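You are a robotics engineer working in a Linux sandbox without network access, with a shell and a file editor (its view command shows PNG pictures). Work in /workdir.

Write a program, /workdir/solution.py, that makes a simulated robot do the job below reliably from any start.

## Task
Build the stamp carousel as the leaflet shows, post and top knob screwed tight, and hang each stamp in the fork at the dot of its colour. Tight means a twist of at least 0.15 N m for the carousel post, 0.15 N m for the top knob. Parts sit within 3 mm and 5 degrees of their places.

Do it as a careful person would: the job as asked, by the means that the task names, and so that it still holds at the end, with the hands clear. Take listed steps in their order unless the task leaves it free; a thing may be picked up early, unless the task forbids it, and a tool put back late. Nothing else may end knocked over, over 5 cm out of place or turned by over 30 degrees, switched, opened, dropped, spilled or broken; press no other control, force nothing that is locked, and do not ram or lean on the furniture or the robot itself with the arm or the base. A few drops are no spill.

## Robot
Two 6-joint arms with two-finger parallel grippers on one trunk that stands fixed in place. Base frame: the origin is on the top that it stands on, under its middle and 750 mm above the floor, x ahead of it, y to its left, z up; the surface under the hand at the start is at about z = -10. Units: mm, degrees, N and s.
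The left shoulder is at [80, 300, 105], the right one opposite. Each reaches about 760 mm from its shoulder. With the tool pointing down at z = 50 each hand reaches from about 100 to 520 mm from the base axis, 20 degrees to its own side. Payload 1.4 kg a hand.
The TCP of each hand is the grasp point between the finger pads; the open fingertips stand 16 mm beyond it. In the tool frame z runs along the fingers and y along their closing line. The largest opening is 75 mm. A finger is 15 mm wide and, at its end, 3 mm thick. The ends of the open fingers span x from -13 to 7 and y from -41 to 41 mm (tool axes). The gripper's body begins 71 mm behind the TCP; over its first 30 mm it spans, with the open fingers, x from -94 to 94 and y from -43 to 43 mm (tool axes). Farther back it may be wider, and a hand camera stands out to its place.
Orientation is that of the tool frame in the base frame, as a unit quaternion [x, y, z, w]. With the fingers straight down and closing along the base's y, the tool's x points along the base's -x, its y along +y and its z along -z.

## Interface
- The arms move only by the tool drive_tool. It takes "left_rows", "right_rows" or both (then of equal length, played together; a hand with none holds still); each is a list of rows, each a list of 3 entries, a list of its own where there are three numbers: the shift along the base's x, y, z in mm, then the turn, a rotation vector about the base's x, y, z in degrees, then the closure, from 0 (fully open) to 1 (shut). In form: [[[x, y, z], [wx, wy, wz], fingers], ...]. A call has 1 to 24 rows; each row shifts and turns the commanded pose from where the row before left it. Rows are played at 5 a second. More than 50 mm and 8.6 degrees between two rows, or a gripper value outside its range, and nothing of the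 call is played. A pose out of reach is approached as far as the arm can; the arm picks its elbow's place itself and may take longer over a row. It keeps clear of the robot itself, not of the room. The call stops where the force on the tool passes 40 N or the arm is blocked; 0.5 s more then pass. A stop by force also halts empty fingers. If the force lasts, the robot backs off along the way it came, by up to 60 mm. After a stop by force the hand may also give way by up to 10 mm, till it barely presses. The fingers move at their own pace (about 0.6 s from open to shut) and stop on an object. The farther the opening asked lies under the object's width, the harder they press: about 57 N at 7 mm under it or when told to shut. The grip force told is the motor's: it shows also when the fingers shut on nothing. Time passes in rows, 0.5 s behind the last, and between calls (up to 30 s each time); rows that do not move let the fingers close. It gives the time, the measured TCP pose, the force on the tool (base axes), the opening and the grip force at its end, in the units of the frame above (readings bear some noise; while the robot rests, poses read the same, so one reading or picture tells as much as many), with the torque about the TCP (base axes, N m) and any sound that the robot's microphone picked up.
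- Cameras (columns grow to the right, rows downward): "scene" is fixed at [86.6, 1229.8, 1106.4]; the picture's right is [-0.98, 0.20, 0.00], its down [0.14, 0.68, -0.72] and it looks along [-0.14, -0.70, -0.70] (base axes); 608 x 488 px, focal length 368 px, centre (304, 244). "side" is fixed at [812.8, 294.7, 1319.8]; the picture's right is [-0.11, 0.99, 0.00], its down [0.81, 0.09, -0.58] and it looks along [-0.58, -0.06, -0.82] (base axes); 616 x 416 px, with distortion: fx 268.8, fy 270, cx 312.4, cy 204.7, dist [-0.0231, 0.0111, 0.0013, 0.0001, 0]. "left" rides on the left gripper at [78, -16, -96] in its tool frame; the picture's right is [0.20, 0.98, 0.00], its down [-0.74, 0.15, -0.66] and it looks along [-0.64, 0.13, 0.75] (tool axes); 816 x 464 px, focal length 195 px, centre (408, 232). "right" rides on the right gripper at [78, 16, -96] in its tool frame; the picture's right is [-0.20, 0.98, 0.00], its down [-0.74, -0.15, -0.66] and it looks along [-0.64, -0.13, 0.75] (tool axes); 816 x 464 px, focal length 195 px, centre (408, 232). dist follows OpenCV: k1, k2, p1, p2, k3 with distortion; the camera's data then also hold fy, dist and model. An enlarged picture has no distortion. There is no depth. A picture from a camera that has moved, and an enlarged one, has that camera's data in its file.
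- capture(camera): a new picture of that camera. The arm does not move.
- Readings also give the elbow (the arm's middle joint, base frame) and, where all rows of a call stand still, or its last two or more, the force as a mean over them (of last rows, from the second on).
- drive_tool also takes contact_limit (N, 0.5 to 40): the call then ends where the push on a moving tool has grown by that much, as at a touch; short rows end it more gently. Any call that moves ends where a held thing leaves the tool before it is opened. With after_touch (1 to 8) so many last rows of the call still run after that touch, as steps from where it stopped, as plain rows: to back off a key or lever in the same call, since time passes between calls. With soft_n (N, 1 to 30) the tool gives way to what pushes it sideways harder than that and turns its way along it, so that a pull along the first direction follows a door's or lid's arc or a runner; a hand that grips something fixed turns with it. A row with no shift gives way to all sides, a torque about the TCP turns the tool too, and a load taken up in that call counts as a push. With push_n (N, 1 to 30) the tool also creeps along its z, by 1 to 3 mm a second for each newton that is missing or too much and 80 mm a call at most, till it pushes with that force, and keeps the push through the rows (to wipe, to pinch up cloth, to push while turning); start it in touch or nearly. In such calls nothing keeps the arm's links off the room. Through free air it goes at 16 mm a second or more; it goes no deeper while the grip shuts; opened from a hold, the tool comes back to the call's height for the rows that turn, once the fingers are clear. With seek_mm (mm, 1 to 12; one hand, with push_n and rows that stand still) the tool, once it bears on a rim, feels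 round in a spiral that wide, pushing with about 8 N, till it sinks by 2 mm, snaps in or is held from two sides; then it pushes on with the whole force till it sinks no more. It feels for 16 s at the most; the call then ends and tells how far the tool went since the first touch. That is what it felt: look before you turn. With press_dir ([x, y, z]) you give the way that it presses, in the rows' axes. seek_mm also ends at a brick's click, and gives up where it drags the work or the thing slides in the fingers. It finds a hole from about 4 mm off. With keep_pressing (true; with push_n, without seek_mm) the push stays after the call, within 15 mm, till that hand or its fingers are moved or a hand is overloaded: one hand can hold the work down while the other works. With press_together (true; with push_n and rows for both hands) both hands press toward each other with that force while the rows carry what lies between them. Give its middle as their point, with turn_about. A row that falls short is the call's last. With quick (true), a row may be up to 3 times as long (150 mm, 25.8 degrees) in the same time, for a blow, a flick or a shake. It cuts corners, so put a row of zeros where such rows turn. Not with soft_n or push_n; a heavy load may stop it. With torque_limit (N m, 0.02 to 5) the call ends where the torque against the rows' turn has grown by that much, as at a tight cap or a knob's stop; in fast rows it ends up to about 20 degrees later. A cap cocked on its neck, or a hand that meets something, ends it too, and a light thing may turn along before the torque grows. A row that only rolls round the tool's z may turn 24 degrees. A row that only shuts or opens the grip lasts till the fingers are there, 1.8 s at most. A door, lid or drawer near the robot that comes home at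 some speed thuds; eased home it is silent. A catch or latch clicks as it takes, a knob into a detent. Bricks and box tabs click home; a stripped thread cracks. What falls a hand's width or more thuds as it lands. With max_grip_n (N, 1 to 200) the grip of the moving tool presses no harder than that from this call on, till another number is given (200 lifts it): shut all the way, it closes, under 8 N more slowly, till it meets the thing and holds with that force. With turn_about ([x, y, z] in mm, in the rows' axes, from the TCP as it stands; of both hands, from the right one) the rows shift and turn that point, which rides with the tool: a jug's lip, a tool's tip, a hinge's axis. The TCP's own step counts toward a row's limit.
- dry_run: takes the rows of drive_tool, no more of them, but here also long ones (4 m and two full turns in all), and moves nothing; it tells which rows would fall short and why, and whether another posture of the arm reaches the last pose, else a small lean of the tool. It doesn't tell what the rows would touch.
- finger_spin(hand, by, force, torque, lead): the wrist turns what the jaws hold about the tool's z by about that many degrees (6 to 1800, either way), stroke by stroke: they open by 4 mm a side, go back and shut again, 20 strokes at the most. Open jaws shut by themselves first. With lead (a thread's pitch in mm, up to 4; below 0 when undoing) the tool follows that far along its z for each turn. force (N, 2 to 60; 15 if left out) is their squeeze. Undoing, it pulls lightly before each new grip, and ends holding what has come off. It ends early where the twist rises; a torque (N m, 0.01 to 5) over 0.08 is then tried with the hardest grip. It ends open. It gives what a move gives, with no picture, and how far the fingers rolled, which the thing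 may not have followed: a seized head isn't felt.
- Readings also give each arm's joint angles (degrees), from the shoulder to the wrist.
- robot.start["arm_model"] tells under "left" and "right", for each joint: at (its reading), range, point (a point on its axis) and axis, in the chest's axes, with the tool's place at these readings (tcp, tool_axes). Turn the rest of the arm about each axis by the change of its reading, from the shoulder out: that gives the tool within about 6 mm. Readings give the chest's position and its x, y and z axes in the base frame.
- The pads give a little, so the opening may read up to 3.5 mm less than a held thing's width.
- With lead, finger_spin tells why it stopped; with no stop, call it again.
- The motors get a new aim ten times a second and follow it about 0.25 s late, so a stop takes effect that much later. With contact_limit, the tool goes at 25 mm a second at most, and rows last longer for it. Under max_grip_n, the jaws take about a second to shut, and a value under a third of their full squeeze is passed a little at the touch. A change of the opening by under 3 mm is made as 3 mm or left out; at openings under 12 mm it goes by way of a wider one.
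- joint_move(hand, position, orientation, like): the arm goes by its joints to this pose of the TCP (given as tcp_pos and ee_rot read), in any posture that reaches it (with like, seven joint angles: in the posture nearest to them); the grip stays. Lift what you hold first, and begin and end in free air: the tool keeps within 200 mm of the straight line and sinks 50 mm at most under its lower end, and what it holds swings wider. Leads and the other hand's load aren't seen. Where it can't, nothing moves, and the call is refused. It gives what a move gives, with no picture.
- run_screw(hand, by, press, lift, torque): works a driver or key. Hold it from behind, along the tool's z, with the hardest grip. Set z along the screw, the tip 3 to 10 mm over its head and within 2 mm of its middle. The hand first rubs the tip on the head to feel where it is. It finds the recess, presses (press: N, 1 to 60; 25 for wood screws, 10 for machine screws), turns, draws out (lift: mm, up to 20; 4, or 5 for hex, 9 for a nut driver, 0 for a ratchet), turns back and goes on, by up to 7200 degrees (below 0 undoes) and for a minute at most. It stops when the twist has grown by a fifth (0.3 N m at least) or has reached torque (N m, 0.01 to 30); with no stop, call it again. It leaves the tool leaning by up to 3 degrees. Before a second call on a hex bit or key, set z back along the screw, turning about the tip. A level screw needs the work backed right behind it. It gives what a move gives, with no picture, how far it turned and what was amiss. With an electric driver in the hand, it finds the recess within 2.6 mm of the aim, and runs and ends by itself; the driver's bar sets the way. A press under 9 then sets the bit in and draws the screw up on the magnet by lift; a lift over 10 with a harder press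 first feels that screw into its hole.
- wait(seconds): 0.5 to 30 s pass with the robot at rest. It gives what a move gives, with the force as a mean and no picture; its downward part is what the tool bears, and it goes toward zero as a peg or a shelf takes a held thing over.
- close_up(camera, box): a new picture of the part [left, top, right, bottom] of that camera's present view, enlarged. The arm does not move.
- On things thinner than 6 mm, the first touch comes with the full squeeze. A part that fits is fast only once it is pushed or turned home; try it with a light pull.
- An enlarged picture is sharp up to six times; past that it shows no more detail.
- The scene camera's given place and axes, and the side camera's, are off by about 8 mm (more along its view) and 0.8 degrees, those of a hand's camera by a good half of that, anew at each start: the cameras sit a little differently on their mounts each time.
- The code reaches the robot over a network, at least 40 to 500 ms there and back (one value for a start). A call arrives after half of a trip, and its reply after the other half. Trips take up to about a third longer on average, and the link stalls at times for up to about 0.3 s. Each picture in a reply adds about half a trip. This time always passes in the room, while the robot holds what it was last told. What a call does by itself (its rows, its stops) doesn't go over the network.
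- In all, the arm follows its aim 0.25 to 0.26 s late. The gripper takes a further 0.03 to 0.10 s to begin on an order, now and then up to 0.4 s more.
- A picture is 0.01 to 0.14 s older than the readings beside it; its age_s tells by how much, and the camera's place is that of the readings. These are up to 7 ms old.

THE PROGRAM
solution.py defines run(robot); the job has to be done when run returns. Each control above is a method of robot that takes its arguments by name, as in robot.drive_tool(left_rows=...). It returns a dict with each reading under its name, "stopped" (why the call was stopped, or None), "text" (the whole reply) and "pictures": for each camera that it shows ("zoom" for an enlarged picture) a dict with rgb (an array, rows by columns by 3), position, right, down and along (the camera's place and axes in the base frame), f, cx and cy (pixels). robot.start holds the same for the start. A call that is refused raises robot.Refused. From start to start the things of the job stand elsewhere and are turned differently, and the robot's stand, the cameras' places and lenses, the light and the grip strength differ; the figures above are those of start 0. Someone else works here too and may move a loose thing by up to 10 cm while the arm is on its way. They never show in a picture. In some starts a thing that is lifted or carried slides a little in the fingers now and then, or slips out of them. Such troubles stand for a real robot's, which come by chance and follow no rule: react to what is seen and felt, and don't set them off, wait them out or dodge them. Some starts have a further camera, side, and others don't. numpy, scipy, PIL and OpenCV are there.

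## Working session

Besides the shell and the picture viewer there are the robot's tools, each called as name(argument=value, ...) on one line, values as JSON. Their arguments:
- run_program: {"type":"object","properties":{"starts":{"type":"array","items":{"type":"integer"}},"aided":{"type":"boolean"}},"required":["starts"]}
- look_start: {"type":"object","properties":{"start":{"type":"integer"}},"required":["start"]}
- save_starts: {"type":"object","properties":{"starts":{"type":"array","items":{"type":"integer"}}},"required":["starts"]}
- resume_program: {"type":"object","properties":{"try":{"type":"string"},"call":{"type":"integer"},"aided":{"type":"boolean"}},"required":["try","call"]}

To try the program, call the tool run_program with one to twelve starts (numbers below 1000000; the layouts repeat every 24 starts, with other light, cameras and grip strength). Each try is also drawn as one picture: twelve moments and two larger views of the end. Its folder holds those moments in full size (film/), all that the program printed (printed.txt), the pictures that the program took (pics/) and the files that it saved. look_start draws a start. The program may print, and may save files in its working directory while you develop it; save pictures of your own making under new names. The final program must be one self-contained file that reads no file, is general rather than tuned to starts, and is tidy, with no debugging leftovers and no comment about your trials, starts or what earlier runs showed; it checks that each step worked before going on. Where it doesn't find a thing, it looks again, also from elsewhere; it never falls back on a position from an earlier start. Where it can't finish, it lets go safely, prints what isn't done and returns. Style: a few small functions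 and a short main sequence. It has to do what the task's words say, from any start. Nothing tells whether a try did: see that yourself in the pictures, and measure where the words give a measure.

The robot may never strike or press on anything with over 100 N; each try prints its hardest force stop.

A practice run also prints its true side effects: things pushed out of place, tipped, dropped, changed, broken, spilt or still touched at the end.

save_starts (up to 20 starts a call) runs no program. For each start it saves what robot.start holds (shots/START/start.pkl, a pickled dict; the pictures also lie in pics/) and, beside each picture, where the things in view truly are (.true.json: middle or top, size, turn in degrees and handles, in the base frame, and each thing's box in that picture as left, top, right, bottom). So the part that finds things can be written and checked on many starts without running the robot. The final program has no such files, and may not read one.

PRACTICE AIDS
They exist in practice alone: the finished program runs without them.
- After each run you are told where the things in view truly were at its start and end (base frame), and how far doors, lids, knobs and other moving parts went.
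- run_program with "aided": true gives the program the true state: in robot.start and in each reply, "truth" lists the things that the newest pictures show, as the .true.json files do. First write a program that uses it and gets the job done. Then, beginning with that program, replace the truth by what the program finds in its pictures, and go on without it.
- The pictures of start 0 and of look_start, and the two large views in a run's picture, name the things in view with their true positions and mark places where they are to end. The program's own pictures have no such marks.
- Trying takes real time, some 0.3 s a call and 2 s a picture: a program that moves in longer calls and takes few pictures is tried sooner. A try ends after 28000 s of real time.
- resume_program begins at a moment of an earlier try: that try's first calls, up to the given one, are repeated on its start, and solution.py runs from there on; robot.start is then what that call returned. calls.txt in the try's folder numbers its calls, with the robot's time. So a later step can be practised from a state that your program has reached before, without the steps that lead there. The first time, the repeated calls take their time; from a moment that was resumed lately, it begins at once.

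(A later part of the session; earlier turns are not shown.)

```bash
cd /workdir && cat src/25_parts.py src/30_view.py src/35_calib.py
```

```text
# ---------------------------------------------------------------- shapes

# The dots, anticlockwise round the wheel, as they look where its grey is 130.
COLOURS = {"red": (140, 43, 39), "blue": (40, 57, 116), "green": (42, 92, 54), "yellow": (175, 137, 34),
           "purple": (88, 51, 107), "white": (185, 180, 166), "orange": (170, 81, 35), "black": (40, 38, 37)}
BOARD = 8
PROPPED = pose(turn=20 * heading(np.arange(42, 139, 24)))


class Body:
    """A solid with a pose T. Subclasses give its bounds, edges and distance."""
    T, rgb, leeway, give = None, None, 1, 0

    def hides(self, points, eye):
        start = apply(inv(self.T), points)
        ray = apply(inv(self.T), eye) - start + 1e-9
        walls = (self.bounds[:, None] - start) / ray
        near, far = walls.min(0).max(1).clip(0), walls.max(0).min(1).clip(max=1)
        crossing = far > near
        depths = np.linspace(near[crossing], far[crossing], 40)
        crossing[crossing] = self.holds(start[crossing] + depths[..., None] * ray[crossing]).any(0)
        return crossing

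    def holds(self, points):
        return self.distance(points) < -.15

    def room(self, places):
        return self.distance(apply(inv(self.T), places))


class Box(Body):
    def __init__(self, low, high, T=None):
        self.bounds, self.T = np.array([low, high], float), T

    def distance(self, points):
        beyond = np.maximum(self.bounds[0] - points, points - self.bounds[1])
        return norm(beyond.clip(0)) + beyond.max(-1).clip(max=0)

    def edges(self, eye, step):
        corners = grid(*self.bounds.T)
        return [segments(corners[[i, i | bit]], step) for i in range(8) for bit in (1, 2, 4) if not i & bit]


class Board(Box):
    """A flat top, which the fingertips may come nearer to than to other things."""
    leeway = 4

    def __init__(self, width, length, T=None):
        super().__init__((-width / 2, -length / 2, -900), (width / 2, length / 2, 0), T)

    def edges(self, eye, step):
        return [segments(grid(*self.bounds.T)[[1, 3, 7, 5, 1]], step)]

    def beside(self, places):
        """How far places lie outside its outline; below zero within it."""
        return self.room(places - 400 * EZ)


class Leaflet(Box):
    """A card on a light stand, which a finger may brush. Its z points out of the print."""
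    give = 6

    def __init__(self, T):
        super().__init__((-210, 0, -400), (210, 297, 0), T)

    edges = Board.edges


class Balls(Body):
    def __init__(self, centres, radii):
        self.centres, self.radii, self.T = centres, radii, np.eye(4)
        self.bounds = np.array([centres.min(0) - radii.max(), centres.max(0) + radii.max()])

    def distance(self, points):
        return np.min([norm(points - centre) - r for centre, r in zip(self.centres, self.radii)], 0)


class Group(Body):
    """Parts that move as one with the first of them."""

    def __init__(self, parts):
        self.first, self.bounds = parts[0], parts[0].bounds
        self.places = {part: inv(self.T) @ part.T for part in parts}

    @property
    def T(self):
        return self.first.T

    @T.setter
    def T(self, T):
        for part, place in self.places.items():
            part.T = T @ place

    def hides(self, points, eye):
        return np.any([part.hides(points, eye) for part in self.places], 0)

    def edges(self, eye, step):
        return [(apply(place, points), along @ place[:3, :3].T) for part, place in self.places.items()
                for points, along in part.edges(apply(inv(place), eye), step)]


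class Part(Body):
    """A turned part: a profile of (radius, height), where it is pinched, and the tilts it may rest at."""

    def __init__(self, name, profile, bore=0, pinch=0, newtons=.2, rgb=None, rests=()):
        self.name, self.profile, self.bore, self.pinch = name, np.array(profile, float), bore, pinch
        self.rgb, self.rests = rgb, turned(EX, [0, *rests])
        self.radius, self.height = self.profile.max(0)
        self.width = 2 * np.interp(pinch, *self.profile.T[::-1])
        self.bounds = np.array([[-self.radius, -self.radius, 0], [self.radius, self.radius, self.height]])
        steps = zip(self.profile, self.profile[1:])
        self.bands = [(a, b) for a, b in steps if b[1] - a[1] > max(3, abs(b[0] - a[0]))]
        self.newtons, self.in_hand, self.lost_at, self.mounted, self.done = newtons, None, None, False, False

    @property
    def middle(self):
        return apply(self.T, self.height / 2 * EZ)

    def lose(self):
        if self.T is not None:
            self.T, self.lost_at, self.mounted, self.done = None, self.middle * (1, 1, 0), False, False

    @cached_property
    def outline(self):
        return np.unique(joined(Part.edges(self, 99 * EX, 20) + self.edges(99 * EX, 20))[0], axis=0)

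    @cached_property
    def core(self):
        """Points that show the part's colour from any side."""
        heights = np.linspace(self.profile[0, 1], self.height, 12)[1:-1]
        radii = .7 * np.interp(heights, *self.profile.T[::-1])
        return np.vstack([z * EZ + r * heading(np.arange(0, 360, 600 / r)) for z, r in zip(heights, radii)])

    def distance(self, points):
        out, up = norm(points[..., :2]), points[..., 2]
        beyond = [(out - max(a[0], b[0]), np.maximum(a[1] - up, up - b[1])) for a, b in self.bands]
        return np.min([np.hypot(r.clip(0), z.clip(0)) + np.maximum(r, z).clip(max=0) for r, z in beyond], 0)

    def holds(self, points):
        out, up = norm(points[..., :2]), points[..., 2]
        wall = np.minimum(*(np.interp(up + d, *self.profile.T[::-1], 0, 0) for d in (-.15, .15)))
        return (out < wall - .15) & (out >= 1.04 * self.bore)

    def edges(self, eye, step):
        rims = [p for p in self.profile if p[0]] + [(self.bore, z) for z in (0, self.height) if self.bore]
        found = [circle(z * EZ, r, step) for r, z in rims]
        for (r0, z0), (r1, z1) in self.bands:
            facing = (r0 + (r1 - r0) * (eye[2] - z0) / (z1 - z0)) / (norm(eye[:2]) + 1e-9)
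            if r1 and abs(facing) < 1:
                for side in heading(bearing(eye) + np.degrees(np.arccos(facing)) * np.array([-1, 1])):
                    found.append(segments([r0 * side + z0 * EZ, r1 * side + z1 * EZ], step))
        return found


class Stamp(Part):
    CHIN, block = 45.5, Box((-20, -10, 3), (20, 10, 17.2))

    def __init__(self, colour):
        handle = [(7.35, 17.2), (4.5, 22), (4.5, self.CHIN), (11.5, self.CHIN), (11.5, 57.6), (0, 60)]
        super().__init__(colour + " stamp", handle, pinch=56, rgb=COLOURS[colour], rests=(78, 88, 97))
        self.colour, self.radius = colour, 23
        self.rests = np.vstack([self.rests, turned(EY, [84, 93, 102, 111]), PROPPED])
        self.bounds[:, 0], self.head = (-20, 20), Part(self.name, handle[3:], rgb=self.rgb)

    def distance(self, points):
        return np.minimum(super().distance(points), self.block.distance(points))

    def holds(self, points):
        return super().holds(points) | self.block.holds(points)

    def edges(self, eye, step):
        return super().edges(eye, step) + self.block.edges(eye, step)


class Wheel(Part):
    """Fork k points along 45 k degrees; COLOURS lists the dots in that order."""
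    PLATE, DOT_RING, SLOT_END, SLOT_HALF = 4, 43, 62.8, 5.28

    def __init__(self):
        super().__init__("wheel", [(89.3, 0), (89.3, 4), (13.95, 4), (13.95, 18.85)], bore=4.2, pinch=13, newtons=2.3)

    def holds(self, points):
        across = heading((bearing(points) + 22.5) % 45 - 22.5) * norm(points[..., :2])[..., None]
        return super().holds(points) & ((across[..., 0] < self.SLOT_END) | (abs(across[..., 1]) > self.SLOT_HALF))

    def edges(self, eye, step):
        found = [circle(self.height * EZ, r, step) for r in (self.bore, self.width / 2)]
        rim = self.radius * heading(np.linspace(6, 39, 5))
        slot = np.array([(self.SLOT_END, self.SLOT_HALF, 0), (82.5, self.SLOT_HALF, 0)])
        points, along = joined([circle(self.DOT_RING * EX, 7.9, step), segments(rim - self.PLATE * EZ, step),
                                segments(np.vstack([slot[::-1] * (1, -1, 1), slot, rim]), step)])
        return found + [(apply(T, points + self.PLATE * EZ), apply(T, along)) for T in turned(EZ, 45 * np.arange(8))]


def make_parts():
    post = [(13.1, 0), (13.1, 14), (8, 17), (8, 52), (4, 52), (4, 91.9), (2.9, 91.9), (2.9, 100.5), (2, 101.3)]
    knob = [(8.9, 0), (8.9, 12), (15.3, 12), (15, 22.2), (0, 25)]
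    parts = [Part("foot", [(60, .3), (60, 12), (3, 16), (3, 26.9), (2.1, 27.8)]),
             Part("post", post, pinch=38, newtons=1.3, rgb=(92, 90, 85), rests=(91, 97)),
             Part("collar", [(12, 0), (12, 11)], bore=4.3, pinch=7.5, rgb=(95, 74, 27), rests=(32, 90)),
             Wheel(),
             Part("spacer", [(11, 0), (11, 9.4)], bore=4.3, pinch=7, rgb=(180, 174, 163), rests=(32, 90)),
             Part("knob", knob, pinch=17, rgb=(45, 44, 44), rests=(25, 62, 90, 170)),
             *map(Stamp, COLOURS)]
    return {part.name: part for part in parts}


# ---------------------------------------------------------------- pictures

# Cuts through a finger, in the tool's frame: z, back x, front x, thickness.
FINGER = np.array([(16, -5.7, 5.7, 2.8), (-10.8, -30, 5.8, 7.6), (-22, -42, 6, 12.1), (-64, -94, 7, 31)])


def hand_blocks(gap):
    """Convex point sets that cover the hand as its own camera sees it."""
    blocks = [grid((-100, 7), (-50, 50), (-67, -120))]
    for side in (-1, 1):
        cuts = [grid((back - m, front + m), side * (gap / 2 + np.array([-m, thick + m])), [z + m])
                for (z, back, front, thick), m in zip(FINGER, (.6, .8, 1.2, 2.5))]
        blocks += [np.vstack(pair) for pair in zip(cuts, cuts[1:])]
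    return blocks


def sample(image, uv):
    """The image's values at pixel positions; zero outside it."""
    flat = np.clip(uv, -9, 3e4).reshape(-1, 2).astype(np.float32)
    out = cv2.remap(image, np.resize(flat, (len(flat) // 512 + 1, 512, 2)), None, cv2.INTER_LINEAR)
    return out.reshape((-1,) + image.shape[2:])[:len(flat)].reshape(uv.shape[:-1] + image.shape[2:])


def likeness(colours, rgb):
    """How well colours match a given one, from 0 to 1, allowing for shade."""
    mix = np.float32([(1 / 3, 1, 0), (1 / 3, -1, 1), (1 / 3, 0, -1)])
    wanted = np.log(np.float32(rgb) + 12) @ mix
    allowed = np.float32([.45, *.1 + .25 * abs(wanted[1:])])
    return np.exp(-norm((np.log(colours + 12) @ mix - wanted) / allowed) ** 2 / 2)


class View:
    """A new picture from a hand's camera, enlarged to a span in mm round a point if one is given."""

    def __init__(self, arm, point=None, span=None):
        if point is None:
            picture = arm.robot.capture(camera=arm.name)["pictures"][arm.name]
        else:
            picture = arm.robot.close_up(camera=arm.name, box=self.box(arm, point, span))["pictures"]["zoom"]
        self.f, self.centre = picture["f"], np.array([picture["cx"], picture["cy"]]) - .5
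        self.arm, self.state, self.gap = arm, (arm.motors, arm.play), arm.gap
        self.image = cv2.GaussianBlur(np.float32(picture["rgb"] * arm.balance), (0, 0), 1.0)
        self.locate()

    @staticmethod
    def box(arm, point, span):
        whole = arm.robot.start["pictures"][arm.name]
        size, v = np.array(whole["rgb"].shape[1::-1]), apply(inv(arm.tool @ arm.camera), point)
        depth = max(v[2], 1)
        half = size / 2 * np.clip(whole["f"] * span * norm(v) / depth ** 2 / size[1], 1 / 6, 1)
        middle = np.clip(whole["f"] * v[:2] / depth + (whole["cx"], whole["cy"]), half, size - half)
        return np.r_[middle - half, middle + half].round().astype(int).tolist()

    def locate(self):
        """Places the camera by the arm's present calibration, and masks the hand."""
        self.tool = self.arm.tool_at(*self.state)
        self.T = self.tool @ self.arm.camera
        self.eye = self.T[:3, 3]
        self.free = np.pad(np.full(np.array(self.image.shape[:2]) - 6, 2, np.uint8), 3)
        for block in hand_blocks(self.gap):
            outline = self.project(apply(self.tool, block)).clip(-3e4, 3e4).astype(np.int32)
            cv2.fillConvexPoly(self.free, cv2.convexHull(outline), 1)

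    def project(self, points):
        v = (points - self.eye) @ self.T[:3, :3]
        return self.centre + self.f * v[..., :2] / np.maximum(v[..., 2:], .01)

    def scale(self, point):
        """Pixels to the millimetre at a point."""
        return self.f / max((point - self.eye) @ self.T[:3, 2], 30)

    def open_at(self, points, uv):
        """Whether the hand leaves points in sight at the given pixels."""
        points, eye = apply(inv(self.tool), points), apply(inv(self.tool), self.eye)
        exits = points + (eye - points) * (5 - points[..., :1]) / (eye[0] - points[..., :1] + 1e-9)
        between = (np.maximum(abs(points), abs(exits))[..., 1] < self.gap / 2 + 1) & (exits[..., 2] > -60)
        return sample(self.free, uv) > ((points[..., 0] < 8) & ~between)

    def shows(self, points, bodies=()):
        shown = self.open_at(points, self.project(points))
        for body in bodies:
            shown[shown] = ~body.hides(points[shown], self.eye)
        return shown

    def edges(self, body, others=()):
        """The points of a body's edges that should be in sight, with their directions."""
        step = max(6 / self.scale(body.T[:3, 3]), norm(body.bounds[1] - body.bounds[0]) / 120)
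        points, along = joined(body.edges(apply(inv(body.T), self.eye), step))
        points, along = apply(body.T, points), along @ body.T[:3, :3].T
        shown = self.shows(points, {body, *others})
        return points[shown], along[shown]

    def trace(self, points, along):
        """Where edge points fall in the picture, and their normals there."""
        uv = self.project(points)
        return uv, unit(self.project(points + .1 * along) - uv)[:, ::-1] * [1, -1]

    def contrast(self, body, shifts, blur, others=()):
        """For each shift of a body, how well its edges stand out within blur (mm)."""
        points, along = (column[::len(column) // 120 + 1] for column in self.edges(body, others))
        across = self.trace(points, along)[1] * max(1.5, blur * self.scale(body.T[:3, 3]))
        uv = self.project(points + shifts[:, None])
        a, b = sample(self.image, uv + across), sample(self.image, uv - across)
        free = self.open_at(points, uv + across) & self.open_at(points, uv - across)
        step = (a - b) / ((a + b).mean(-1, keepdims=True) / 2 + 25) * free[..., None]
        step /= np.hypot(norm(step), .25)[..., None]
        return np.sqrt((step[:, 1:] * step[:, :-1]).sum(-1).clip(0)).sum(1) / (len(points) + 8)

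    def tint(self, body, shifts):
        """For each shift of a body, how much of it shows its own colour."""
        if body.rgb is None:
            return 0
        points = apply(body.T, body.core)
        uv = self.project(points + shifts[:, None])
        return (likeness(sample(self.image, uv), body.rgb) * self.open_at(points, uv)).mean(1)

    def match(self, points, along, origin, reach):
        """Seeks each point's edge within reach (pixels) along its normal.

        Gives the offsets, how clear each edge is, and how the offsets answer to a twist about origin."""
        uv, normal = self.trace(points, along)
        k = np.arange(-reach - 1, reach + 1.01, .5)
        line, aside = uv[:, None] + k[:, None] * normal[:, None], normal[:, None, ::-1] * [1, -1]
        colour = sum(sample(self.image, line + a * aside) for a in (-2, 0, 2)) / 3
        slope = norm(colour[:, 2:] - colour[:, :-2]) / (colour.mean((1, 2))[:, None] + 25)
        a, b, c = slope[:, :-2], slope[:, 1:-1], slope[:, 2:]
        merit = b * (b >= a) * (b >= c) * np.exp(-(k[2:-2] / reach) ** 2) * self.open_at(points[:, None], line[:, 2:-2])
        best = np.arange(len(uv)), merit.argmax(1)
        a, b, c = a[best], b[best], c[best]
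        offset = k[2:-2][best[1]] + .5 * np.clip(.5 * (a - c) / (a - 2 * b + c - 1e-9), -1, 1)
        pull = 10 * np.stack([((self.project(points + .1 * axis) - uv) * normal).sum(1) for axis in AXES], 1)
        return (offset, np.clip(b / .03, 0, 1) ** 2 * (merit[best] > 0),
                np.c_[pull, np.radians(np.cross(points - origin, pull))])


def robust_step(matches, sofar, prior):
    """The twist that best meets the matched edges, and their information on it."""
    offset, clear, slope, noise = (np.concatenate(column) for column in zip(*matches))
    step = np.zeros(6)
    for widen in (3, 2, 1.5, 1, 1):
        trust = clear / noise ** 2 / (1 + ((offset - slope @ step) / (widen * noise)) ** 2) / 6
        information = slope.T * trust @ slope
        step = np.linalg.solve(information + prior, slope.T @ (trust * offset) - prior @ sofar)
    met = (abs(offset - slope @ step) < 1.5 * noise) * clear
    return step, information, met.sum() / (len(met) + 8)


def fit(body, views, spread, others=(), reach=3., frame=np.eye(4)):
    """Moves a body onto its edges in the views; spread is the doubt in its pose along the frame's axes.

    Gives the share of the edges that were met, and the information on the pose."""
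    start, axes = body.T, np.kron(np.eye(2), frame[:3, :3]) / spread
    for mm in np.r_[np.geomspace(reach, .5, 5), .5]:
        origin, matches = body.T[:3, 3], []
        for view in views:
            pixels = np.clip(mm * view.scale(origin), 2, 30)
            points, along = view.edges(body, others)
            matches.append((*view.match(points, along, origin, pixels), np.full(len(points), pixels / 4)))
        step, information, share = robust_step(matches, twist_between(start, body.T), axes @ axes.T)
        body.T = nudged(body.T, step)
    return share, information


def search(body, views, poses, radius, step, others=(), heights=(0,), axes=AXES, disagree=0):
    """Puts the body at the one of the poses, shifted within radius, where it stands out best. Gives that score.

    The views may disagree on the shift by some steps."""
    span = step * np.arange(-(radius // step), radius // step + 1)
    shifts, scores = grid(span, span, heights) @ axes, []
    for body.T in poses:
        seen = [view.contrast(body, shifts, .6 * step, others) + view.tint(body, shifts) / 2 for view in views]
        seen = np.reshape(seen, (len(views), len(span), len(span), -1))
        for _ in range(disagree):
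            seen = .05 * seen + .95 * ndimage.maximum_filter(seen, (1, 3, 3, 1))
        scores.append(seen.mean(0).ravel())
    which, shift = np.unravel_index(np.argmax(scores), np.shape(scores))
    body.T = pose(shifts[shift]) @ poses[which]
    return np.max(scores)


def track(body, view, stages, spread, others=(), frame=np.eye(4), heights=(0,)):
    """Fits a body, searching ever wider sets of poses till it fits well. Gives the share of its edges met."""
    best = -1, body.T
    for poses, radius in stages:
        search(body, [view], poses, radius, max(1.3, radius / 7), others, heights, frame[:3, :3].T)
        share = fit(body, [view], spread, others, 2.5, frame)[0]
        if share > best[0] + .06:
            best = share, body.T
        if share > .6:
            break
    share, body.T = best
    return share


# ---------------------------------------------------------------- calibration

class Fingers(Box):
    """The outline of the open fingers, which ties the camera to the tool."""

    def __init__(self, view):
        super().__init__((-25, -50, -22), (6, 50, 16), view.tool)
        self.outline = np.array([(-24.3, .3, -5), (-5.7, 0, 16), (5.7, 0, 16), (5.7, 2.8, 16),
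                                 (5.75, 7.6, -10.8), (5.9, 12.1, -22)]) + view.gap / 2 * EY

    def holds(self, points):
        return np.zeros(points.shape[:-1], bool)

    def edges(self, eye, step):
        return [segments(self.outline * (1, side, 1), step) for side in (-1, 1)]


class Sighting:
    """A fitted pose as the camera saw it, with weights for how sure each direction is."""

    def __init__(self, view, body, information, floor):
        self.body, self.state, self.seen = body, view.state, inv(view.T) @ body.T
        into_camera = np.kron(np.eye(2), view.T[:3, :3].T)
        doubt = into_camera @ inv(information + 1e-6 * np.eye(6)) @ into_camera.T
        self.weights = inv(np.linalg.cholesky(doubt + np.diag(np.repeat(floor, 3) ** 2)))

    def misfit(self, expected):
        return self.weights @ twist_between(self.seen, expected)


def calibrate(arm, fingers, sightings, loose):
    """Finds the arm's errors, and the places of the loose landmarks, that explain the sightings."""
    states = [np.array(column) for column in zip(*(s.state for s in sightings))]
    starts = [body.T for body in loose]

    def misfits(x):
        arm.calibration = USUAL + SPREAD * x[:30].reshape(5, 6)
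        for body, start, (dx, dy, turn) in zip(loose, starts, x[30:].reshape(-1, 3)):
            body.T = nudged(start, np.array([dx, dy, 0, 0, 0, turn * isinstance(body, Wheel)]))
        from_cameras = inv(arm.tool_at(*states) @ arm.camera) if sightings else []
        misses = [s.misfit(T @ s.body.T) for s, T in zip(sightings, from_cameras)]
        return np.concatenate([x[:30], x[30:] / 50, *(s.misfit(inv(arm.camera)) for s in fingers),
                               *(miss / (1 + miss @ miss / 15) ** .35 for miss in misses)])

    guess = np.r_[((arm.calibration - USUAL) / (SPREAD + 1e-9)).ravel(), np.zeros(3 * len(loose))]
    misfits(least_squares(misfits, guess + 1e-3, ftol=1e-3, max_nfev=25, x_scale=1e3).x)


def sight_fingers(arm):
    """A list with a sighting of the hand's own fingers, if both can be made out."""
    view = View(arm, apply(arm.tool, (0, 0, 2)), 70)
    view.free[3:-3, 3:-3] = 2
    fingers = Fingers(view)
    search(fingers, [view], [view.tool], 24, 1.6, heights=np.arange(-24, 25, 2))
    share, information = fit(fingers, [view], (5, 5, 5, .5, .5, .5), reach=2)
    return [Sighting(view, fingers, information, (.1, .05))] if share > .75 else []


def warmth(rgb):
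    return (rgb[..., 0] - rgb[..., 2]) / (rgb[..., 0] + rgb[..., 2] + 30)


def spot_wheel(wheel, view, places):
    """Puts the wheel at the place where its ring of dots shows best. Gives a score up to 1."""
    places = places[view.shows(places) | view.shows(places + 30 * EX) | view.shows(places + 30 * EY)]
    if not len(places):
        return 0
    rings = [Wheel.PLATE * EZ + Wheel.DOT_RING * heading(9 * np.arange(40) + ahead) for ahead in (0, 22.5)]
    dots, between = (sample(view.image, view.project(places[:, None] + ring)) for ring in rings)
    ratio = np.log((dots + 12) / (between + 12))
    scores = sum(np.roll((1 - norm(ratio - np.log((np.float32(rgb) + 12) / 142))).clip(0), -5 * k, 1)
                 for k, rgb in enumerate(COLOURS.values())) / 8
    place, turn = np.unravel_index(scores.argmax(), scores.shape)
    wheel.T = turned(EZ, 9 * turn, places[place])
    return scores.max()


def spot_foot(foot, view, places):
    """Puts the foot at the place where a grey disc shows best on the wood. Gives a score up to 1."""
    places = places[norm(places[:, :2]) > 130]
    rings = [view.project(places[:, None] + 7 * EZ + r * heading(15 * np.arange(24))) for r in (25, 52, 72)]
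    core, inner, outer = (warmth(sample(view.image, ring)) for ring in rings)
    steps = np.clip((outer - np.maximum(core, inner)) / .18, -1, 1)
    scores = (steps * (sample(view.free, rings[1]) > 1) * (sample(view.free, rings[2]) > 1)).mean(1)
    foot.T = pose(places[scores > scores.max() - .04].mean(0))
    return scores.max()


def sight_landmark(arm, whole, body, spot):
    """Finds the wheel or the foot in a whole view and measures it in an enlarged one."""
    known, level = body.T, BOARD if spot is spot_wheel else 0
    if known is None:
        places = grid(np.arange(120, 760, 5), np.arange(-330, 560, 5), [level])
    else:
        places = known[:3, 3] + grid(np.arange(-50, 51, 4), np.arange(-50, 51, 4), [0])
    sighting = None
    if spot(body, whole, places) > .4 and whole.shows(circle(body.T[:3, 3], 55, 15)[0]).mean() > .7:
        view = View(arm, body.T[:3, 3], 2 * body.radius + 40)
        search(body, [view], [body.T], 18, 3, heights=np.arange(-20, 21, 5))
        share, information = fit(body, [view], (30, 30, 30, 6, 6, 6 if level else .01), reach=4)
        if share > .45:
            sighting = Sighting(view, body, information, (.5, .15))
            if known is None:
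                known = turned(EZ, bearing(body.T[:3, 0]), (*body.T[:2, 3], level))
    body.T = known
    return sighting
```

```bash
cd /workdir && cat src/40_plan.py src/50_survey.py src/55_find.py
```

```text
# ---------------------------------------------------------------- planning

TILTS = np.array([-90, -70, -55, -40, -25, -12, 0, 8, 16, 24, 32, 40, 48, 55, 62, 70, 80, 90, 105, 120,
                  132, 140, 148, 165, 180])
TURNS = np.arange(0, 360, 15)
LINK_BALLS = [(1, (0, 0, 150), 40), (1, (0, 0, 205), 40), (2, (0, 0, 0), 52), (2, (60, 0, 55), 42),
              (2, (120, 0, 60), 38), (2, (180, 0, 60), 38), (3, (0, 0, 0), 45), (3, (60, 0, 35), 45),
              (3, (74, 0, 68), 40), (4, (0, 0, 0), 42), (5, (45, 0, 0), 40), (6, (45, 0, -118), 20)]


class Cell:
    """The robot's arms and what is known of the things round them."""

    def __init__(self, robot):
        commands = {}
        self.arms = [Arm(robot, "left", commands), Arm(robot, "right", commands)]
        self.parts, self.handled, self.upset = make_parts(), None, False
        self.foot, self.wheel = self.parts["foot"], self.parts["wheel"]
        self.desk, self.boards, self.pegs, self.walls = Board(4000, 4000, np.eye(4)), [], [], []
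        self.fixtures = [pillar([(60, 0), (60, 100)], np.eye(4)),
                         pillar([(34, 0), (34, 150), (50, 150), (50, 800)], turned(EY, -18, 85 * EZ))]
        for T in pose([(60, 300, 0), (60, -300, 0)]):
            self.fixtures += [Box((-48, -120, 0), (48, 120, 76), T),
                              pillar([(74, 0), (74, 152), (55, 152), (55, 175)], T)]

    def bodies(self, *without):
        placed = [part for part in self.parts.values() if part.T is not None and part not in without]
        return placed + self.fixtures + self.walls + self.boards + [self.desk]

    def stack(self, *kinds):
        return [part for part in self.parts.values() if part.mounted and type(part) in kinds]

    def loose(self):
        return [part for part in self.parts.values() if not part.mounted and part.T is not None]

    def missing(self):
        return [part for part in self.parts.values() if part.T is None]

    def other(self, arm):
        return self.arms[arm is self.arms[0]]


def pillar(profile, T):
    body = Part("pillar", profile)
    body.T = T
    return body


def hand_balls(arm, gap):
    balls = [(*arm.camera[:3, 3] + (10, 0, -11), 23)]
    balls += [(x, y, -84, 18) for x in (-78, -44, -10) for y in (-36, 0, 36)]
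    balls += [(x, side * (gap / 2 + 20), -70, 13) for x in (-85, -58, -30, -5) for side in (-1, 1)]
    for z in (14.5, 9, 2, -7, -18, -33, -52):
        back, front, thick = (np.interp(-z, -FINGER[:, 0], column) for column in FINGER.T[1:])
        balls += [(x, side * (gap + thick) / 2, z, thick / 2) for side in (-1, 1)
                  for x in np.linspace(back + .7 * thick, front - thick / 2, 4)]
    return np.array(balls)


def arm_balls(arm, q, gap=None, load=None):
    """Centres and radii of balls that fill the arm, for each row of angles; finer if given a gap."""
    frames = [arm.mount @ T for T in links(q)]
    centres = np.stack([frames[link][..., :3, :] @ (*at, 1) for link, at, _ in LINK_BALLS], -2)
    radii = np.array([r for _, _, r in LINK_BALLS], float)
    balls = np.array([(-44, 0, -70, 80), (-10, 0, -15, 55)]) if gap is None else hand_balls(arm, gap)
    if load:
        balls = np.vstack([balls, np.insert(apply(load.in_hand, load.outline[::2]), 3, 1, 1)])
    carried = np.insert(balls[:, :3], 3, 1, 1) @ frames[6][..., :3, :].swapaxes(-1, -2)
    return np.concatenate([centres, carried], -2), np.r_[radii, balls[:, 3]]


def berthed(arm, margin):
    centres, radii = arm_balls(arm, arm.berth)
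    return Balls(centres, np.maximum(radii, 45) + margin)


def clearance(cell, arm, q, gap, bodies, travelling=False):
    """The least distance, up to 25 mm, from the arm to the bodies and the other arm, for each row of angles."""
    centres, radii = arm_balls(arm, q, gap, travelling and arm.load)
    room, radii = np.full(centres.shape[:-1], 25.), np.broadcast_to(radii, centres.shape[:-1])
    for body in bodies + [berthed(cell.other(arm), 20)]:
        local = apply(inv(body.T), centres)
        near = norm(local - local.clip(*body.bounds)) < radii + 25
        if near.any():
            distance = body.distance(local[near]) - radii[near]
            room[near] = np.minimum(room[near], distance if travelling else body.leeway * distance + body.give)
    return room.min(-1)


def detours(arm, goal):
    """Paths to the goal angles that rise ever higher and draw in ever more."""
    lifts = grid((0, 10, 22, 45), (0, 15, 35)) @ [(0, 0, -1, 1, 0, 0), (0, -1, 1, 0, 0, 0)]
    for inward in (0, .5, 1):
        for first, second in sorted(((a, b) for a in lifts for b in lifts), key=lambda ab: np.abs(ab).sum()):
            up, over = np.clip([arm.q + first, goal + second], LOWEST, HIGHEST + arm.calibration[0].clip(max=0))
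            corners = np.array([arm.q, up, inward * arm.berth + (1 - inward) * (up + over) / 2, over, goal])
            yield resampled(corners, 48, np.r_[0, np.cumsum(norm(np.diff(corners, axis=0)) + 1e-6)])[1:]


def travel(cell, arm, goal):
    """Takes the arm to the goal angles by the shortest detour that keeps clear."""
    best, other = (np.inf, None), cell.other(arm)
    if abs(other.q - other.berth).max() > 8 and goal is not arm.berth:
        travel(cell, other, other.berth)
    gap, bodies = max(arm.gap, arm.opening), cell.bodies(arm.load)
    ends = np.minimum(clearance(cell, arm, np.array([arm.q, goal]), gap, bodies, True) - 2, 14)
    needed = np.interp(np.arange(48), [0, 9, 38, 47], [ends[0], 14, 14, ends[1]])
    for path in detours(arm, goal):
        lack = (needed - clearance(cell, arm, path, gap, bodies, True)).max()
        if lack < best[0] - .5 or lack <= 0:
            best = lack, path
        if lack <= 0:
            break
    if best[0] > 10:
        raise NoWay("no free way for the arm")
    arm.bias, arm.haven = arm.bias / 2, None
    arm.follow(best[1], .8 if arm.load else 1.)
    arm.haven = arm.tool


def viewpoints(cell, place):
    """Brings an arm to look down at a place, from a new side each time."""
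    swing, slant, roll, skew = grid(TURNS[::2], (10, 25, 40, 55), TURNS[::3], (-35, 0, 35)).T
    back = np.maximum(150, (165 - place[2]) / np.cos(np.radians(slant)))
    tools = turned(EZ, swing, place) @ turned(EY, 180 - slant) @ lifted(turned(EZ, roll), -back) @ turned(EX, skew)
    q = np.array([arm.solve(tools) for arm in cell.arms])
    eyes = np.array([(tools @ arm.camera)[:, :3, 3] for arm in cell.arms])
    sides, screens = unit(eyes - place), [body for body in cell.bodies() if not isinstance(body, Board)]
    costs = 8 * abs(sides[..., 2] - .76) + back / 150 + abs(skew) / 100
    for arm, angles, eye, cost in zip(cell.arms, q, eyes, costs):
        cost += norm(angles - arm.q) / 200 + norm(place - arm.mount[:3, 3]) / 100 + arm.aversion(angles)
        for near in place + 15 * heading(TURNS[::6]):
            cost += 2 * np.any([body.hides(eye, near) for body in screens], 0)
        cramped = clearance(cell, arm, angles, None, cell.bodies(), True) < 14
        cost[cramped | (arm.slack(angles) < 3) | (tools[:, 2, 2] > -.5) | (not arm.ready)] = np.inf
    for _ in range(min(12, np.isfinite(costs).sum())):
        best = np.unravel_index(costs.argmin(), costs.shape)
        with suppress(NoWay):
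            travel(cell, cell.arms[best[0]], q[best])
            yield cell.arms[best[0]]
        costs += 3 * (unit(sides[..., :2]) @ unit(sides[best][:2])) ** 2
        costs[best] = np.inf


def grasp(part, tilt, turn):
    """The tool's pose in a part's frame, tilted about the closing line and turned about the part's axis."""
    cos, sin = np.cos(np.radians(tilt)), abs(np.sin(np.radians(tilt)))
    overlap = 6 - 2 * sin ** 2
    height = part.pinch + overlap * cos - np.where(cos < 0, -.35, 1) * (6 - 5.7 * sin)
    return turned(EZ, turn) @ lifted(turned(EY, 180 - tilt), height) @ lifted(np.eye(4), overlap - 16)


def backed(hold, part):
    """A grasp drawn back till the fingers are clear of the part."""
    beyond = (part.height - part.pinch) * hold[..., 2, 2] ** 2 + 14 * hold[..., 2, 0] ** 2
    return hold @ lifted(np.eye(4), -22 - beyond)


def grasp_costs(cell, part, way, shape=None):
    """How awkward each arm, tilt and turn of the grasp is for a part that rests at way[0] and moves along way."""
    grasps, ghost = grasp(part, TILTS[:, None], TURNS), copy.copy(part)
    for top in cell.bodies():
        if isinstance(top, (Board, Leaflet)) or top is cell.foot:
            way = pose(top.T[:3, 2] * max(0, -top.room(apply(way[0], part.outline)).min())) @ way
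    tools = np.array([T @ grasps for T in way] + [way[0] @ backed(grasps, part)])
    costs, ghost.T = [], way[0]
    for arm in cell.arms:
        q = arm.solve(tools)
        spare, room = arm.slack(q).min(0), np.zeros(grasps.shape[:2])
        usable = (spare > 0) & (np.ptp(q[..., 5], axis=0) < 90) & (tools[0, ..., 2, 2] < -.3) & arm.ready
        if usable.any():
            opened = clearance(cell, arm, q[[0, -1]][:, usable], part.width + 12, cell.bodies(part) + [shape or ghost])
            holding = clearance(cell, arm, q[:-1, usable], part.width, cell.bodies(part))
            room[usable] = np.vstack([opened, holding]).min(0)
        strain = (TILTS[:, None] / 25) ** 2 + norm(q[0, ..., 4:] / (40, 120)) ** 2 + 8 * arm.aversion(q[0])
        costs.append(np.where(room > 1.5, strain + 25 / room.clip(1) + 12 / (spare.clip(0) + 1.5), np.inf))
    return np.array(costs)


def clockwise_room(usable):
    """For each grasp, the degrees that it can turn on clockwise."""
    ahead = np.cumprod([np.roll(usable, k, -1) for k in range(len(TURNS))], 0)
    return (ahead.sum(0) - 1) * TURNS[1]


def pairings(taking, leaving):
    """The costs of carrying a part, by the spin about its axis that it is left with, arm, tilt and turn."""
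    return np.array([taking + np.roll(leaving, -spin, -1) for spin in range(len(TURNS))])


def cheapest(cell, *options):
    """Of options, each the costs of pairings and a pose, the cheapest: its pose as spun, arm, tilt and turn."""
    options = [option for option in options if option[0].min() < np.inf]
    if not options:
        raise NoWay("no grasp within reach")
    costs, T = min(options, key=lambda option: option[0].min())
    spin, arm, tilt, turn = np.unravel_index(costs.argmin(), costs.shape)
    return T @ turned(EZ, TURNS[spin]), cell.arms[arm], TILTS[tilt], TURNS[turn]


def lifting(T):
    return [T, lifted(T, 28)]


def open_room(cell, places, part):
    """How far places on the desk are from all that stands or hangs near them, but for one part."""
    things = [body for body in cell.bodies(part) + cell.pegs if not isinstance(body, Board)]
    return np.min([body.room(places + z * EZ) for z in (5, 45, 80) for body in things], 0)


def free_spots(cell, part, radius):
    """Level places in the open, well apart from each other; the handiest for a part first."""
    places, foot = grid(np.arange(90, 600, 15), np.arange(-520, 560, 15), [0]), cell.foot.T[:3, 3]
    outside, *rims = (board.beside(places) for board in [cell.desk] + cell.boards)
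    places[:, 2] = BOARD * (np.min(rims, 0) < 0)
    room = open_room(cell, places, part)
    cramped = np.min([norm(places - foot)] + [norm((places - arm.mount[:3, 3])[:, :2]) for arm in cell.arms], 0) < 170
    costs = norm(places - foot) + norm(places - part.middle) / 2 - 3 * room.clip(max=radius + 60) + 300 * cramped
    costs[np.min([room - 16, *np.abs(rims) - 6, -outside - 70], 0) < radius] = np.inf
    while np.isfinite(costs.min()):
        place = places[costs.argmin()]
        costs[norm(places - place) < 55] = np.inf
        yield pose(place)


def laid(part, T, spot):
    """A part's pose when it is turned like T and rests with its middle over a spot."""
    lowest = apply(T, part.outline)[:, 2].min()
    return spot @ pose(-np.r_[apply(T, part.height / 2 * EZ)[:2], lowest]) @ T


# ---------------------------------------------------------------- survey

# Joint angles for looking round with the left hand drawn in; the right arm mirrors them.
LOOKOUTS = np.array([(0, 5, -5, 85, -20, 20), (5, 0, 10, 75, -30, -100), (-20, -10, 20, 75, -25, -110),
                     (-35, 0, 0, 85, -25, -45), (-50, -10, 5, 80, 20, -25), (-60, -5, 5, 85, 5, -15),
                     (-60, 10, 5, 85, 30, 70), (-25, 0, 10, 75, 25, 85), (-10, -10, 15, 80, -10, 15)], float)
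RAISED = LOOKOUTS + (0, -22, -5, 0, 0, 0)
PARKED = np.array([0., -20, 15, 65, 0, 0])


def tour(cell, arm, lookouts):
    """Takes a whole view from each lookout that the arm can get to."""
    for q in lookouts * (1 if arm.name == "left" else (-1, 1, 1, 1, -1, -1)) + arm.calibration[0]:
        if clearance(cell, arm, q, WIDE_OPEN, cell.bodies(), True) > 14:
            with suppress(NoWay):
                travel(cell, arm, q)
                yield View(arm)


def look_round(cell, arm):
    """Calibrates an arm and its camera's colours on the wheel and the foot. Gives the whole views taken."""
    landmarks = {cell.wheel: spot_wheel, cell.foot: spot_foot}
    loose = [body for body in landmarks if body.T is None]
    views, sightings, fingers = [], [], []
    for lookouts in (LOOKOUTS, RAISED):
        for view in tour(cell, arm, lookouts):
            views.append(view)
            fingers = fingers or sight_fingers(arm)
            sightings += filter(None, [sight_landmark(arm, view, *entry) for entry in landmarks.items()])
            calibrate(arm, fingers, sightings, [body for body in loose if body.T is not None])
        if fingers and len(sightings) > 3 and all(body.T is not None for body in landmarks):
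            break
    else:
        raise Trouble("cannot make out the fingers, the wheel and the foot")
    arm.ready, arm.berth = True, PARKED
    for view in views:
        view.locate()
    grey = apply(cell.wheel.T, circle(Wheel.PLATE * EZ, 56, 9)[0])
    gain = 130 / np.ma.median(colours_at(views, grey), (0, 1)).filled(130)
    arm.balance = arm.balance * gain
    for view in views:
        view.image *= gain
    return views


def colours_at(views, places, screens=()):
    """The colour that each view shows at each place, masked where it shows none."""
    pixels = [view.project(places) for view in views]
    hidden = np.array([sample(view.free, uv) < 2 for view, uv in zip(views, pixels)])
    for view, mask in zip(views, hidden):
        for body in screens:
            mask[~mask] = body.hides(places[~mask], view.eye)
    return np.ma.array([sample(view.image, uv) for view, uv in zip(views, pixels)], mask=np.stack(3 * [hidden], -1))


def find_desk(cell, views):
    """Finds the outline of the wooden top. The two edges with most light behind them lie along walls."""
    places = grid(np.arange(-500, 1300, 12), np.arange(-1200, 1200, 12), [0]).reshape(150, 200, 3)
    colours = np.ma.median(colours_at(views, places), 0).filled(0)
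    patches = ndimage.label(ndimage.binary_opening(warmth(colours) > .125, iterations=2))[0]
    wood = patches == np.bincount(patches[patches > 0]).argmax()
    middle, size, turn = cv2.minAreaRect(places[wood][:, :2].astype(np.float32))
    cell.desk = Board(*size, turned(EZ, turn, (*middle, 0)))
    edges = [cell.desk.T @ turned(EZ, 90 * side) @ pose(size[side % 2] / 2 * EX) for side in range(4)]
    behind = grid((25, 40), np.linspace(-.4, .4, 30) * min(size), [0])
    edges.sort(key=lambda edge: np.percentile(np.r_[0, colours_at(views, apply(edge, behind)).compressed()], 20))
    cell.walls = [Box((0, -2000, 0), (500, 2000, 2000), edge) for edge in edges[2:]]


def find_furnishings(cell, views):
    """Finds the boards and the leaflet, which are laid out along the desk, starting from the wheel."""
    layout = cell.wheel.T @ turned(EZ, 90)
    cell.boards = [Board(230, 270, pose((20, -25, 0))), Board(150, 250, pose((475, -40, 0)))]
    leaflet = Leaflet(turned(EX, 63.3, (260, 150, -BOARD)))
    for body, radius in zip(cell.boards + [leaflet], (50, 100, 130)):
        body.T = layout @ body.T
        best = sorted(views, key=lambda view: -len(view.edges(body)[0]))[:4]
        search(body, best, nudged(body.T, grid(*5 * [[0]], np.arange(-15, 16, 3))), radius, 9)
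        fit(body, best, (20, 20, 1, .5, .5, 5), reach=8)
    cell.fixtures.append(leaflet)
    cell.pegs = [pillar([(4, 0), (4, 12)], T) for T in cell.boards[0].T @ pose([(89, 115, 0), (-18, 26, 0)])]


# ---------------------------------------------------------------- finding the small parts

WOOD = 143, 116, 80
CERTAIN = 1.15


def votes(colours, rgb):
    """The share of the views that show a colour, for each place."""
    shown = ~colours.mask[..., 0]
    return sum(likeness(seen, rgb) * sure for seen, sure in zip(colours.data, shown)) / (shown.sum(0) + 1)


def patches(cell, part, places, own, plain):
    """The places of a grid where a part's colour makes a small patch, best on plain ground; the clearest first."""
    ring = abs(norm(grid(*2 * [np.arange(-5, 6)])) - 5).reshape(11, 11, 1) < .6
    own_round, plain_round = (ndimage.convolve(share, ring / ring.sum()) for share in (own, plain))
    strength = (ndimage.gaussian_filter(own, (1, 1, 0)) - own_round) * (plain_round + .25)
    places, strength = places[strength > .06], strength[strength > .06]
    strength *= np.all([body.room(places) > 2 for body in cell.bodies()], 0)
    strength *= (cell.desk.beside(places) < -10) & (norm((places - cell.foot.middle)[:, :2]) > 18)
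    if part.lost_at is not None:
        strength *= np.exp(-norm(places - part.lost_at) / 200)
    while strength.any():
        place = places[strength.argmax()]
        strength[norm(places - place) < 30] = 0
        if list(resting_poses(cell, part, place)):
            yield place


def resting_poses(cell, part, place):
    """For each way that a part may rest with its colour at a place, the poses that it may be swung to."""
    column = np.linspace(place * (1, 1, 0), place, 50)
    ground = column[np.any([body.room(column) <= 0 for body in cell.bodies()], 0)][-1]
    level = ground[2] <= BOARD + 2 and min(abs(board.beside(place)) for board in cell.boards) > 2.2 * part.radius
    for rest in part.rests:
        rest = laid(part, rest, np.eye(4))
        core, propped = apply(rest, part.core), 0 < lean(rest) < 45
        if core[:, 2].min() - 16 < place[2] - ground[2] < core[:, 2].max() + 20 and not (propped and level):
            span = 360 if lean(rest) else 180 if isinstance(part, Stamp) else 1
            swings = np.arange(0, span, min(12, 600 / part.height))
            yield turned(EZ, swings, ground) @ pose(-core.mean(0) * (1, 1, 0)) @ rest


def likeliest(part, views, poses):
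    """The few of the poses that look best in the views, each shifted to where it does."""
    found = [(search(part, views, [T], 12 + part.height / 4, 3, disagree=2), part.T) for T in poses]
    return [T for _, T in sorted(found, key=itemgetter(0))[-3:]]


def try_pose(part, views, guess, others):
    """Fits a part in each view by itself, from a guess. Gives a score, up to about 2, and the poses.

    Where poses look alike, standing goes before lying, and lying before leaning."""
    scores, poses, tilt = [], [], 4 if lean(guess) > 1 else .7
    for view in views:
        share = track(part, view, [([guess], 11)], (3, 3, 3, tilt, tilt, 8), others)
        scores.append(share + search(part, [view], [part.T], 0, 1, others) - tilt / 40)
        poses.append(part.T)
    return np.mean(scores) - .1 * (1 < lean(guess) < 45), poses[np.argmax(scores)], poses


def label_vote(view, stamp, T):
    """Above zero where a view puts the label on the -y side of a stamp at T, below zero on the other.

    A side that shows neither lettered paper nor plain wood is hidden by something, and tells nothing."""
    stamp.T = T
    facing = unit(apply(inv(T), view.eye) - 10 * EZ)[1]
    strip = apply(T, grid(np.arange(-13, 13, .5), [10.2 * np.sign(facing)], (8, 10, 12)))
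    colours = sample(view.image, view.project(strip[view.shows(strip, [stamp])]))
    if len(colours) < 60:
        return 0
    shade = np.log(colours.mean(1) + 12)
    steps = abs(shade[6:] - shade[:-6])
    paper = np.percentile(steps, 70) > .08 and np.mean(abs(warmth(colours) - .06) < .14) > .5
    wood = np.percentile(steps, 90) < .07 and np.mean(abs(warmth(colours) - .28) < .11) > .8 and abs(facing) > .25
    return facing * (wood - 2 * paper)


def examine(cell, part, place):
    """Looks at a place from several sides. Gives how well the part fits what rests there, and in which pose."""
    ghost, views, others = copy.copy(part), [], cell.loose() + cell.stack(Wheel, Stamp)
    ways, best = list(resting_poses(cell, part, place)), (0, None)
    for arm in islice(viewpoints(cell, place), 6 if isinstance(part, Stamp) else 4):
        views = views[-1:] + [View(arm, place, 50 + 1.3 * part.height)]
        if len(views) < 2:
            continue
        guesses = [T for poses in ways for T in likeliest(ghost, views, poses)]
        score, T, poses = max((try_pose(ghost, views, T, others) for T in guesses), key=itemgetter(0))
        side = sum(map(label_vote, views, 2 * [ghost], poses)) if isinstance(part, Stamp) else 1
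        search(ghost, views, [T @ turned(EZ, 180 * (side < 0))], 10, 2, others, np.arange(-8, 9, 2))
        best = max(best, (score if abs(side) > .2 else min(score, CERTAIN), ghost.T), key=itemgetter(0))
        if not .75 < best[0] <= CERTAIN:
            break
    return best


def find_parts(cell, views):
    """Looks for the small parts whose places are not known; the tall ones first, whose ends look like others."""
    spans = [np.arange(low, high, 5) for low, high in cell.desk.bounds.T[:2].clip(-650, 650)]
    places = apply(cell.desk.T, grid(*spans, (12, 20, 56, 90))).reshape(*map(len, spans), -1, 3)
    places = places if cell.wheel.mounted else places[:, :, :-1]
    colours = colours_at(views, places, cell.stack(Wheel))
    plain = votes(colours, WOOD)
    plain[..., 3:] = .5
    for part in sorted(cell.missing(), key=lambda part: -part.height):
        best = (.95 if np.ptp(part.rgb) > 40 else 1.04), None
        for place in islice(patches(cell, part, places, votes(colours, part.rgb), plain), 6):
            best = max(best, examine(cell, part, place), key=itemgetter(0))
            if best[0] > CERTAIN:
                break
        part.T = best[1]


def survey(cell):
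    """Calibrates the arms that are needed, and finds everything on the desk."""
    views = look_round(cell, cell.arms[0])
    cell.foot.mounted = True
    find_desk(cell, views)
    find_furnishings(cell, views)
    if min(board.T[1, 3] for board in cell.boards) < -150:
        views += look_round(cell, cell.arms[1])
    with suppress(Trouble):
        find_parts(cell, views)
        search_desk(cell)


def search_desk(cell):
    """Looks for missing parts round where they were lost, the carousel and the boards, and from the lookouts."""
    if cell.missing():
        places = [part.lost_at for part in cell.missing() if part.lost_at is not None]
        places += [body.T[:3, 3] for body in [cell.foot] + cell.boards]
        views = [View(arm) for place in places for arm in islice(viewpoints(cell, place), 3)]
        find_parts(cell, views + [view for arm in cell.arms if arm.ready for view in tour(cell, arm, LOOKOUTS[::2])])
```

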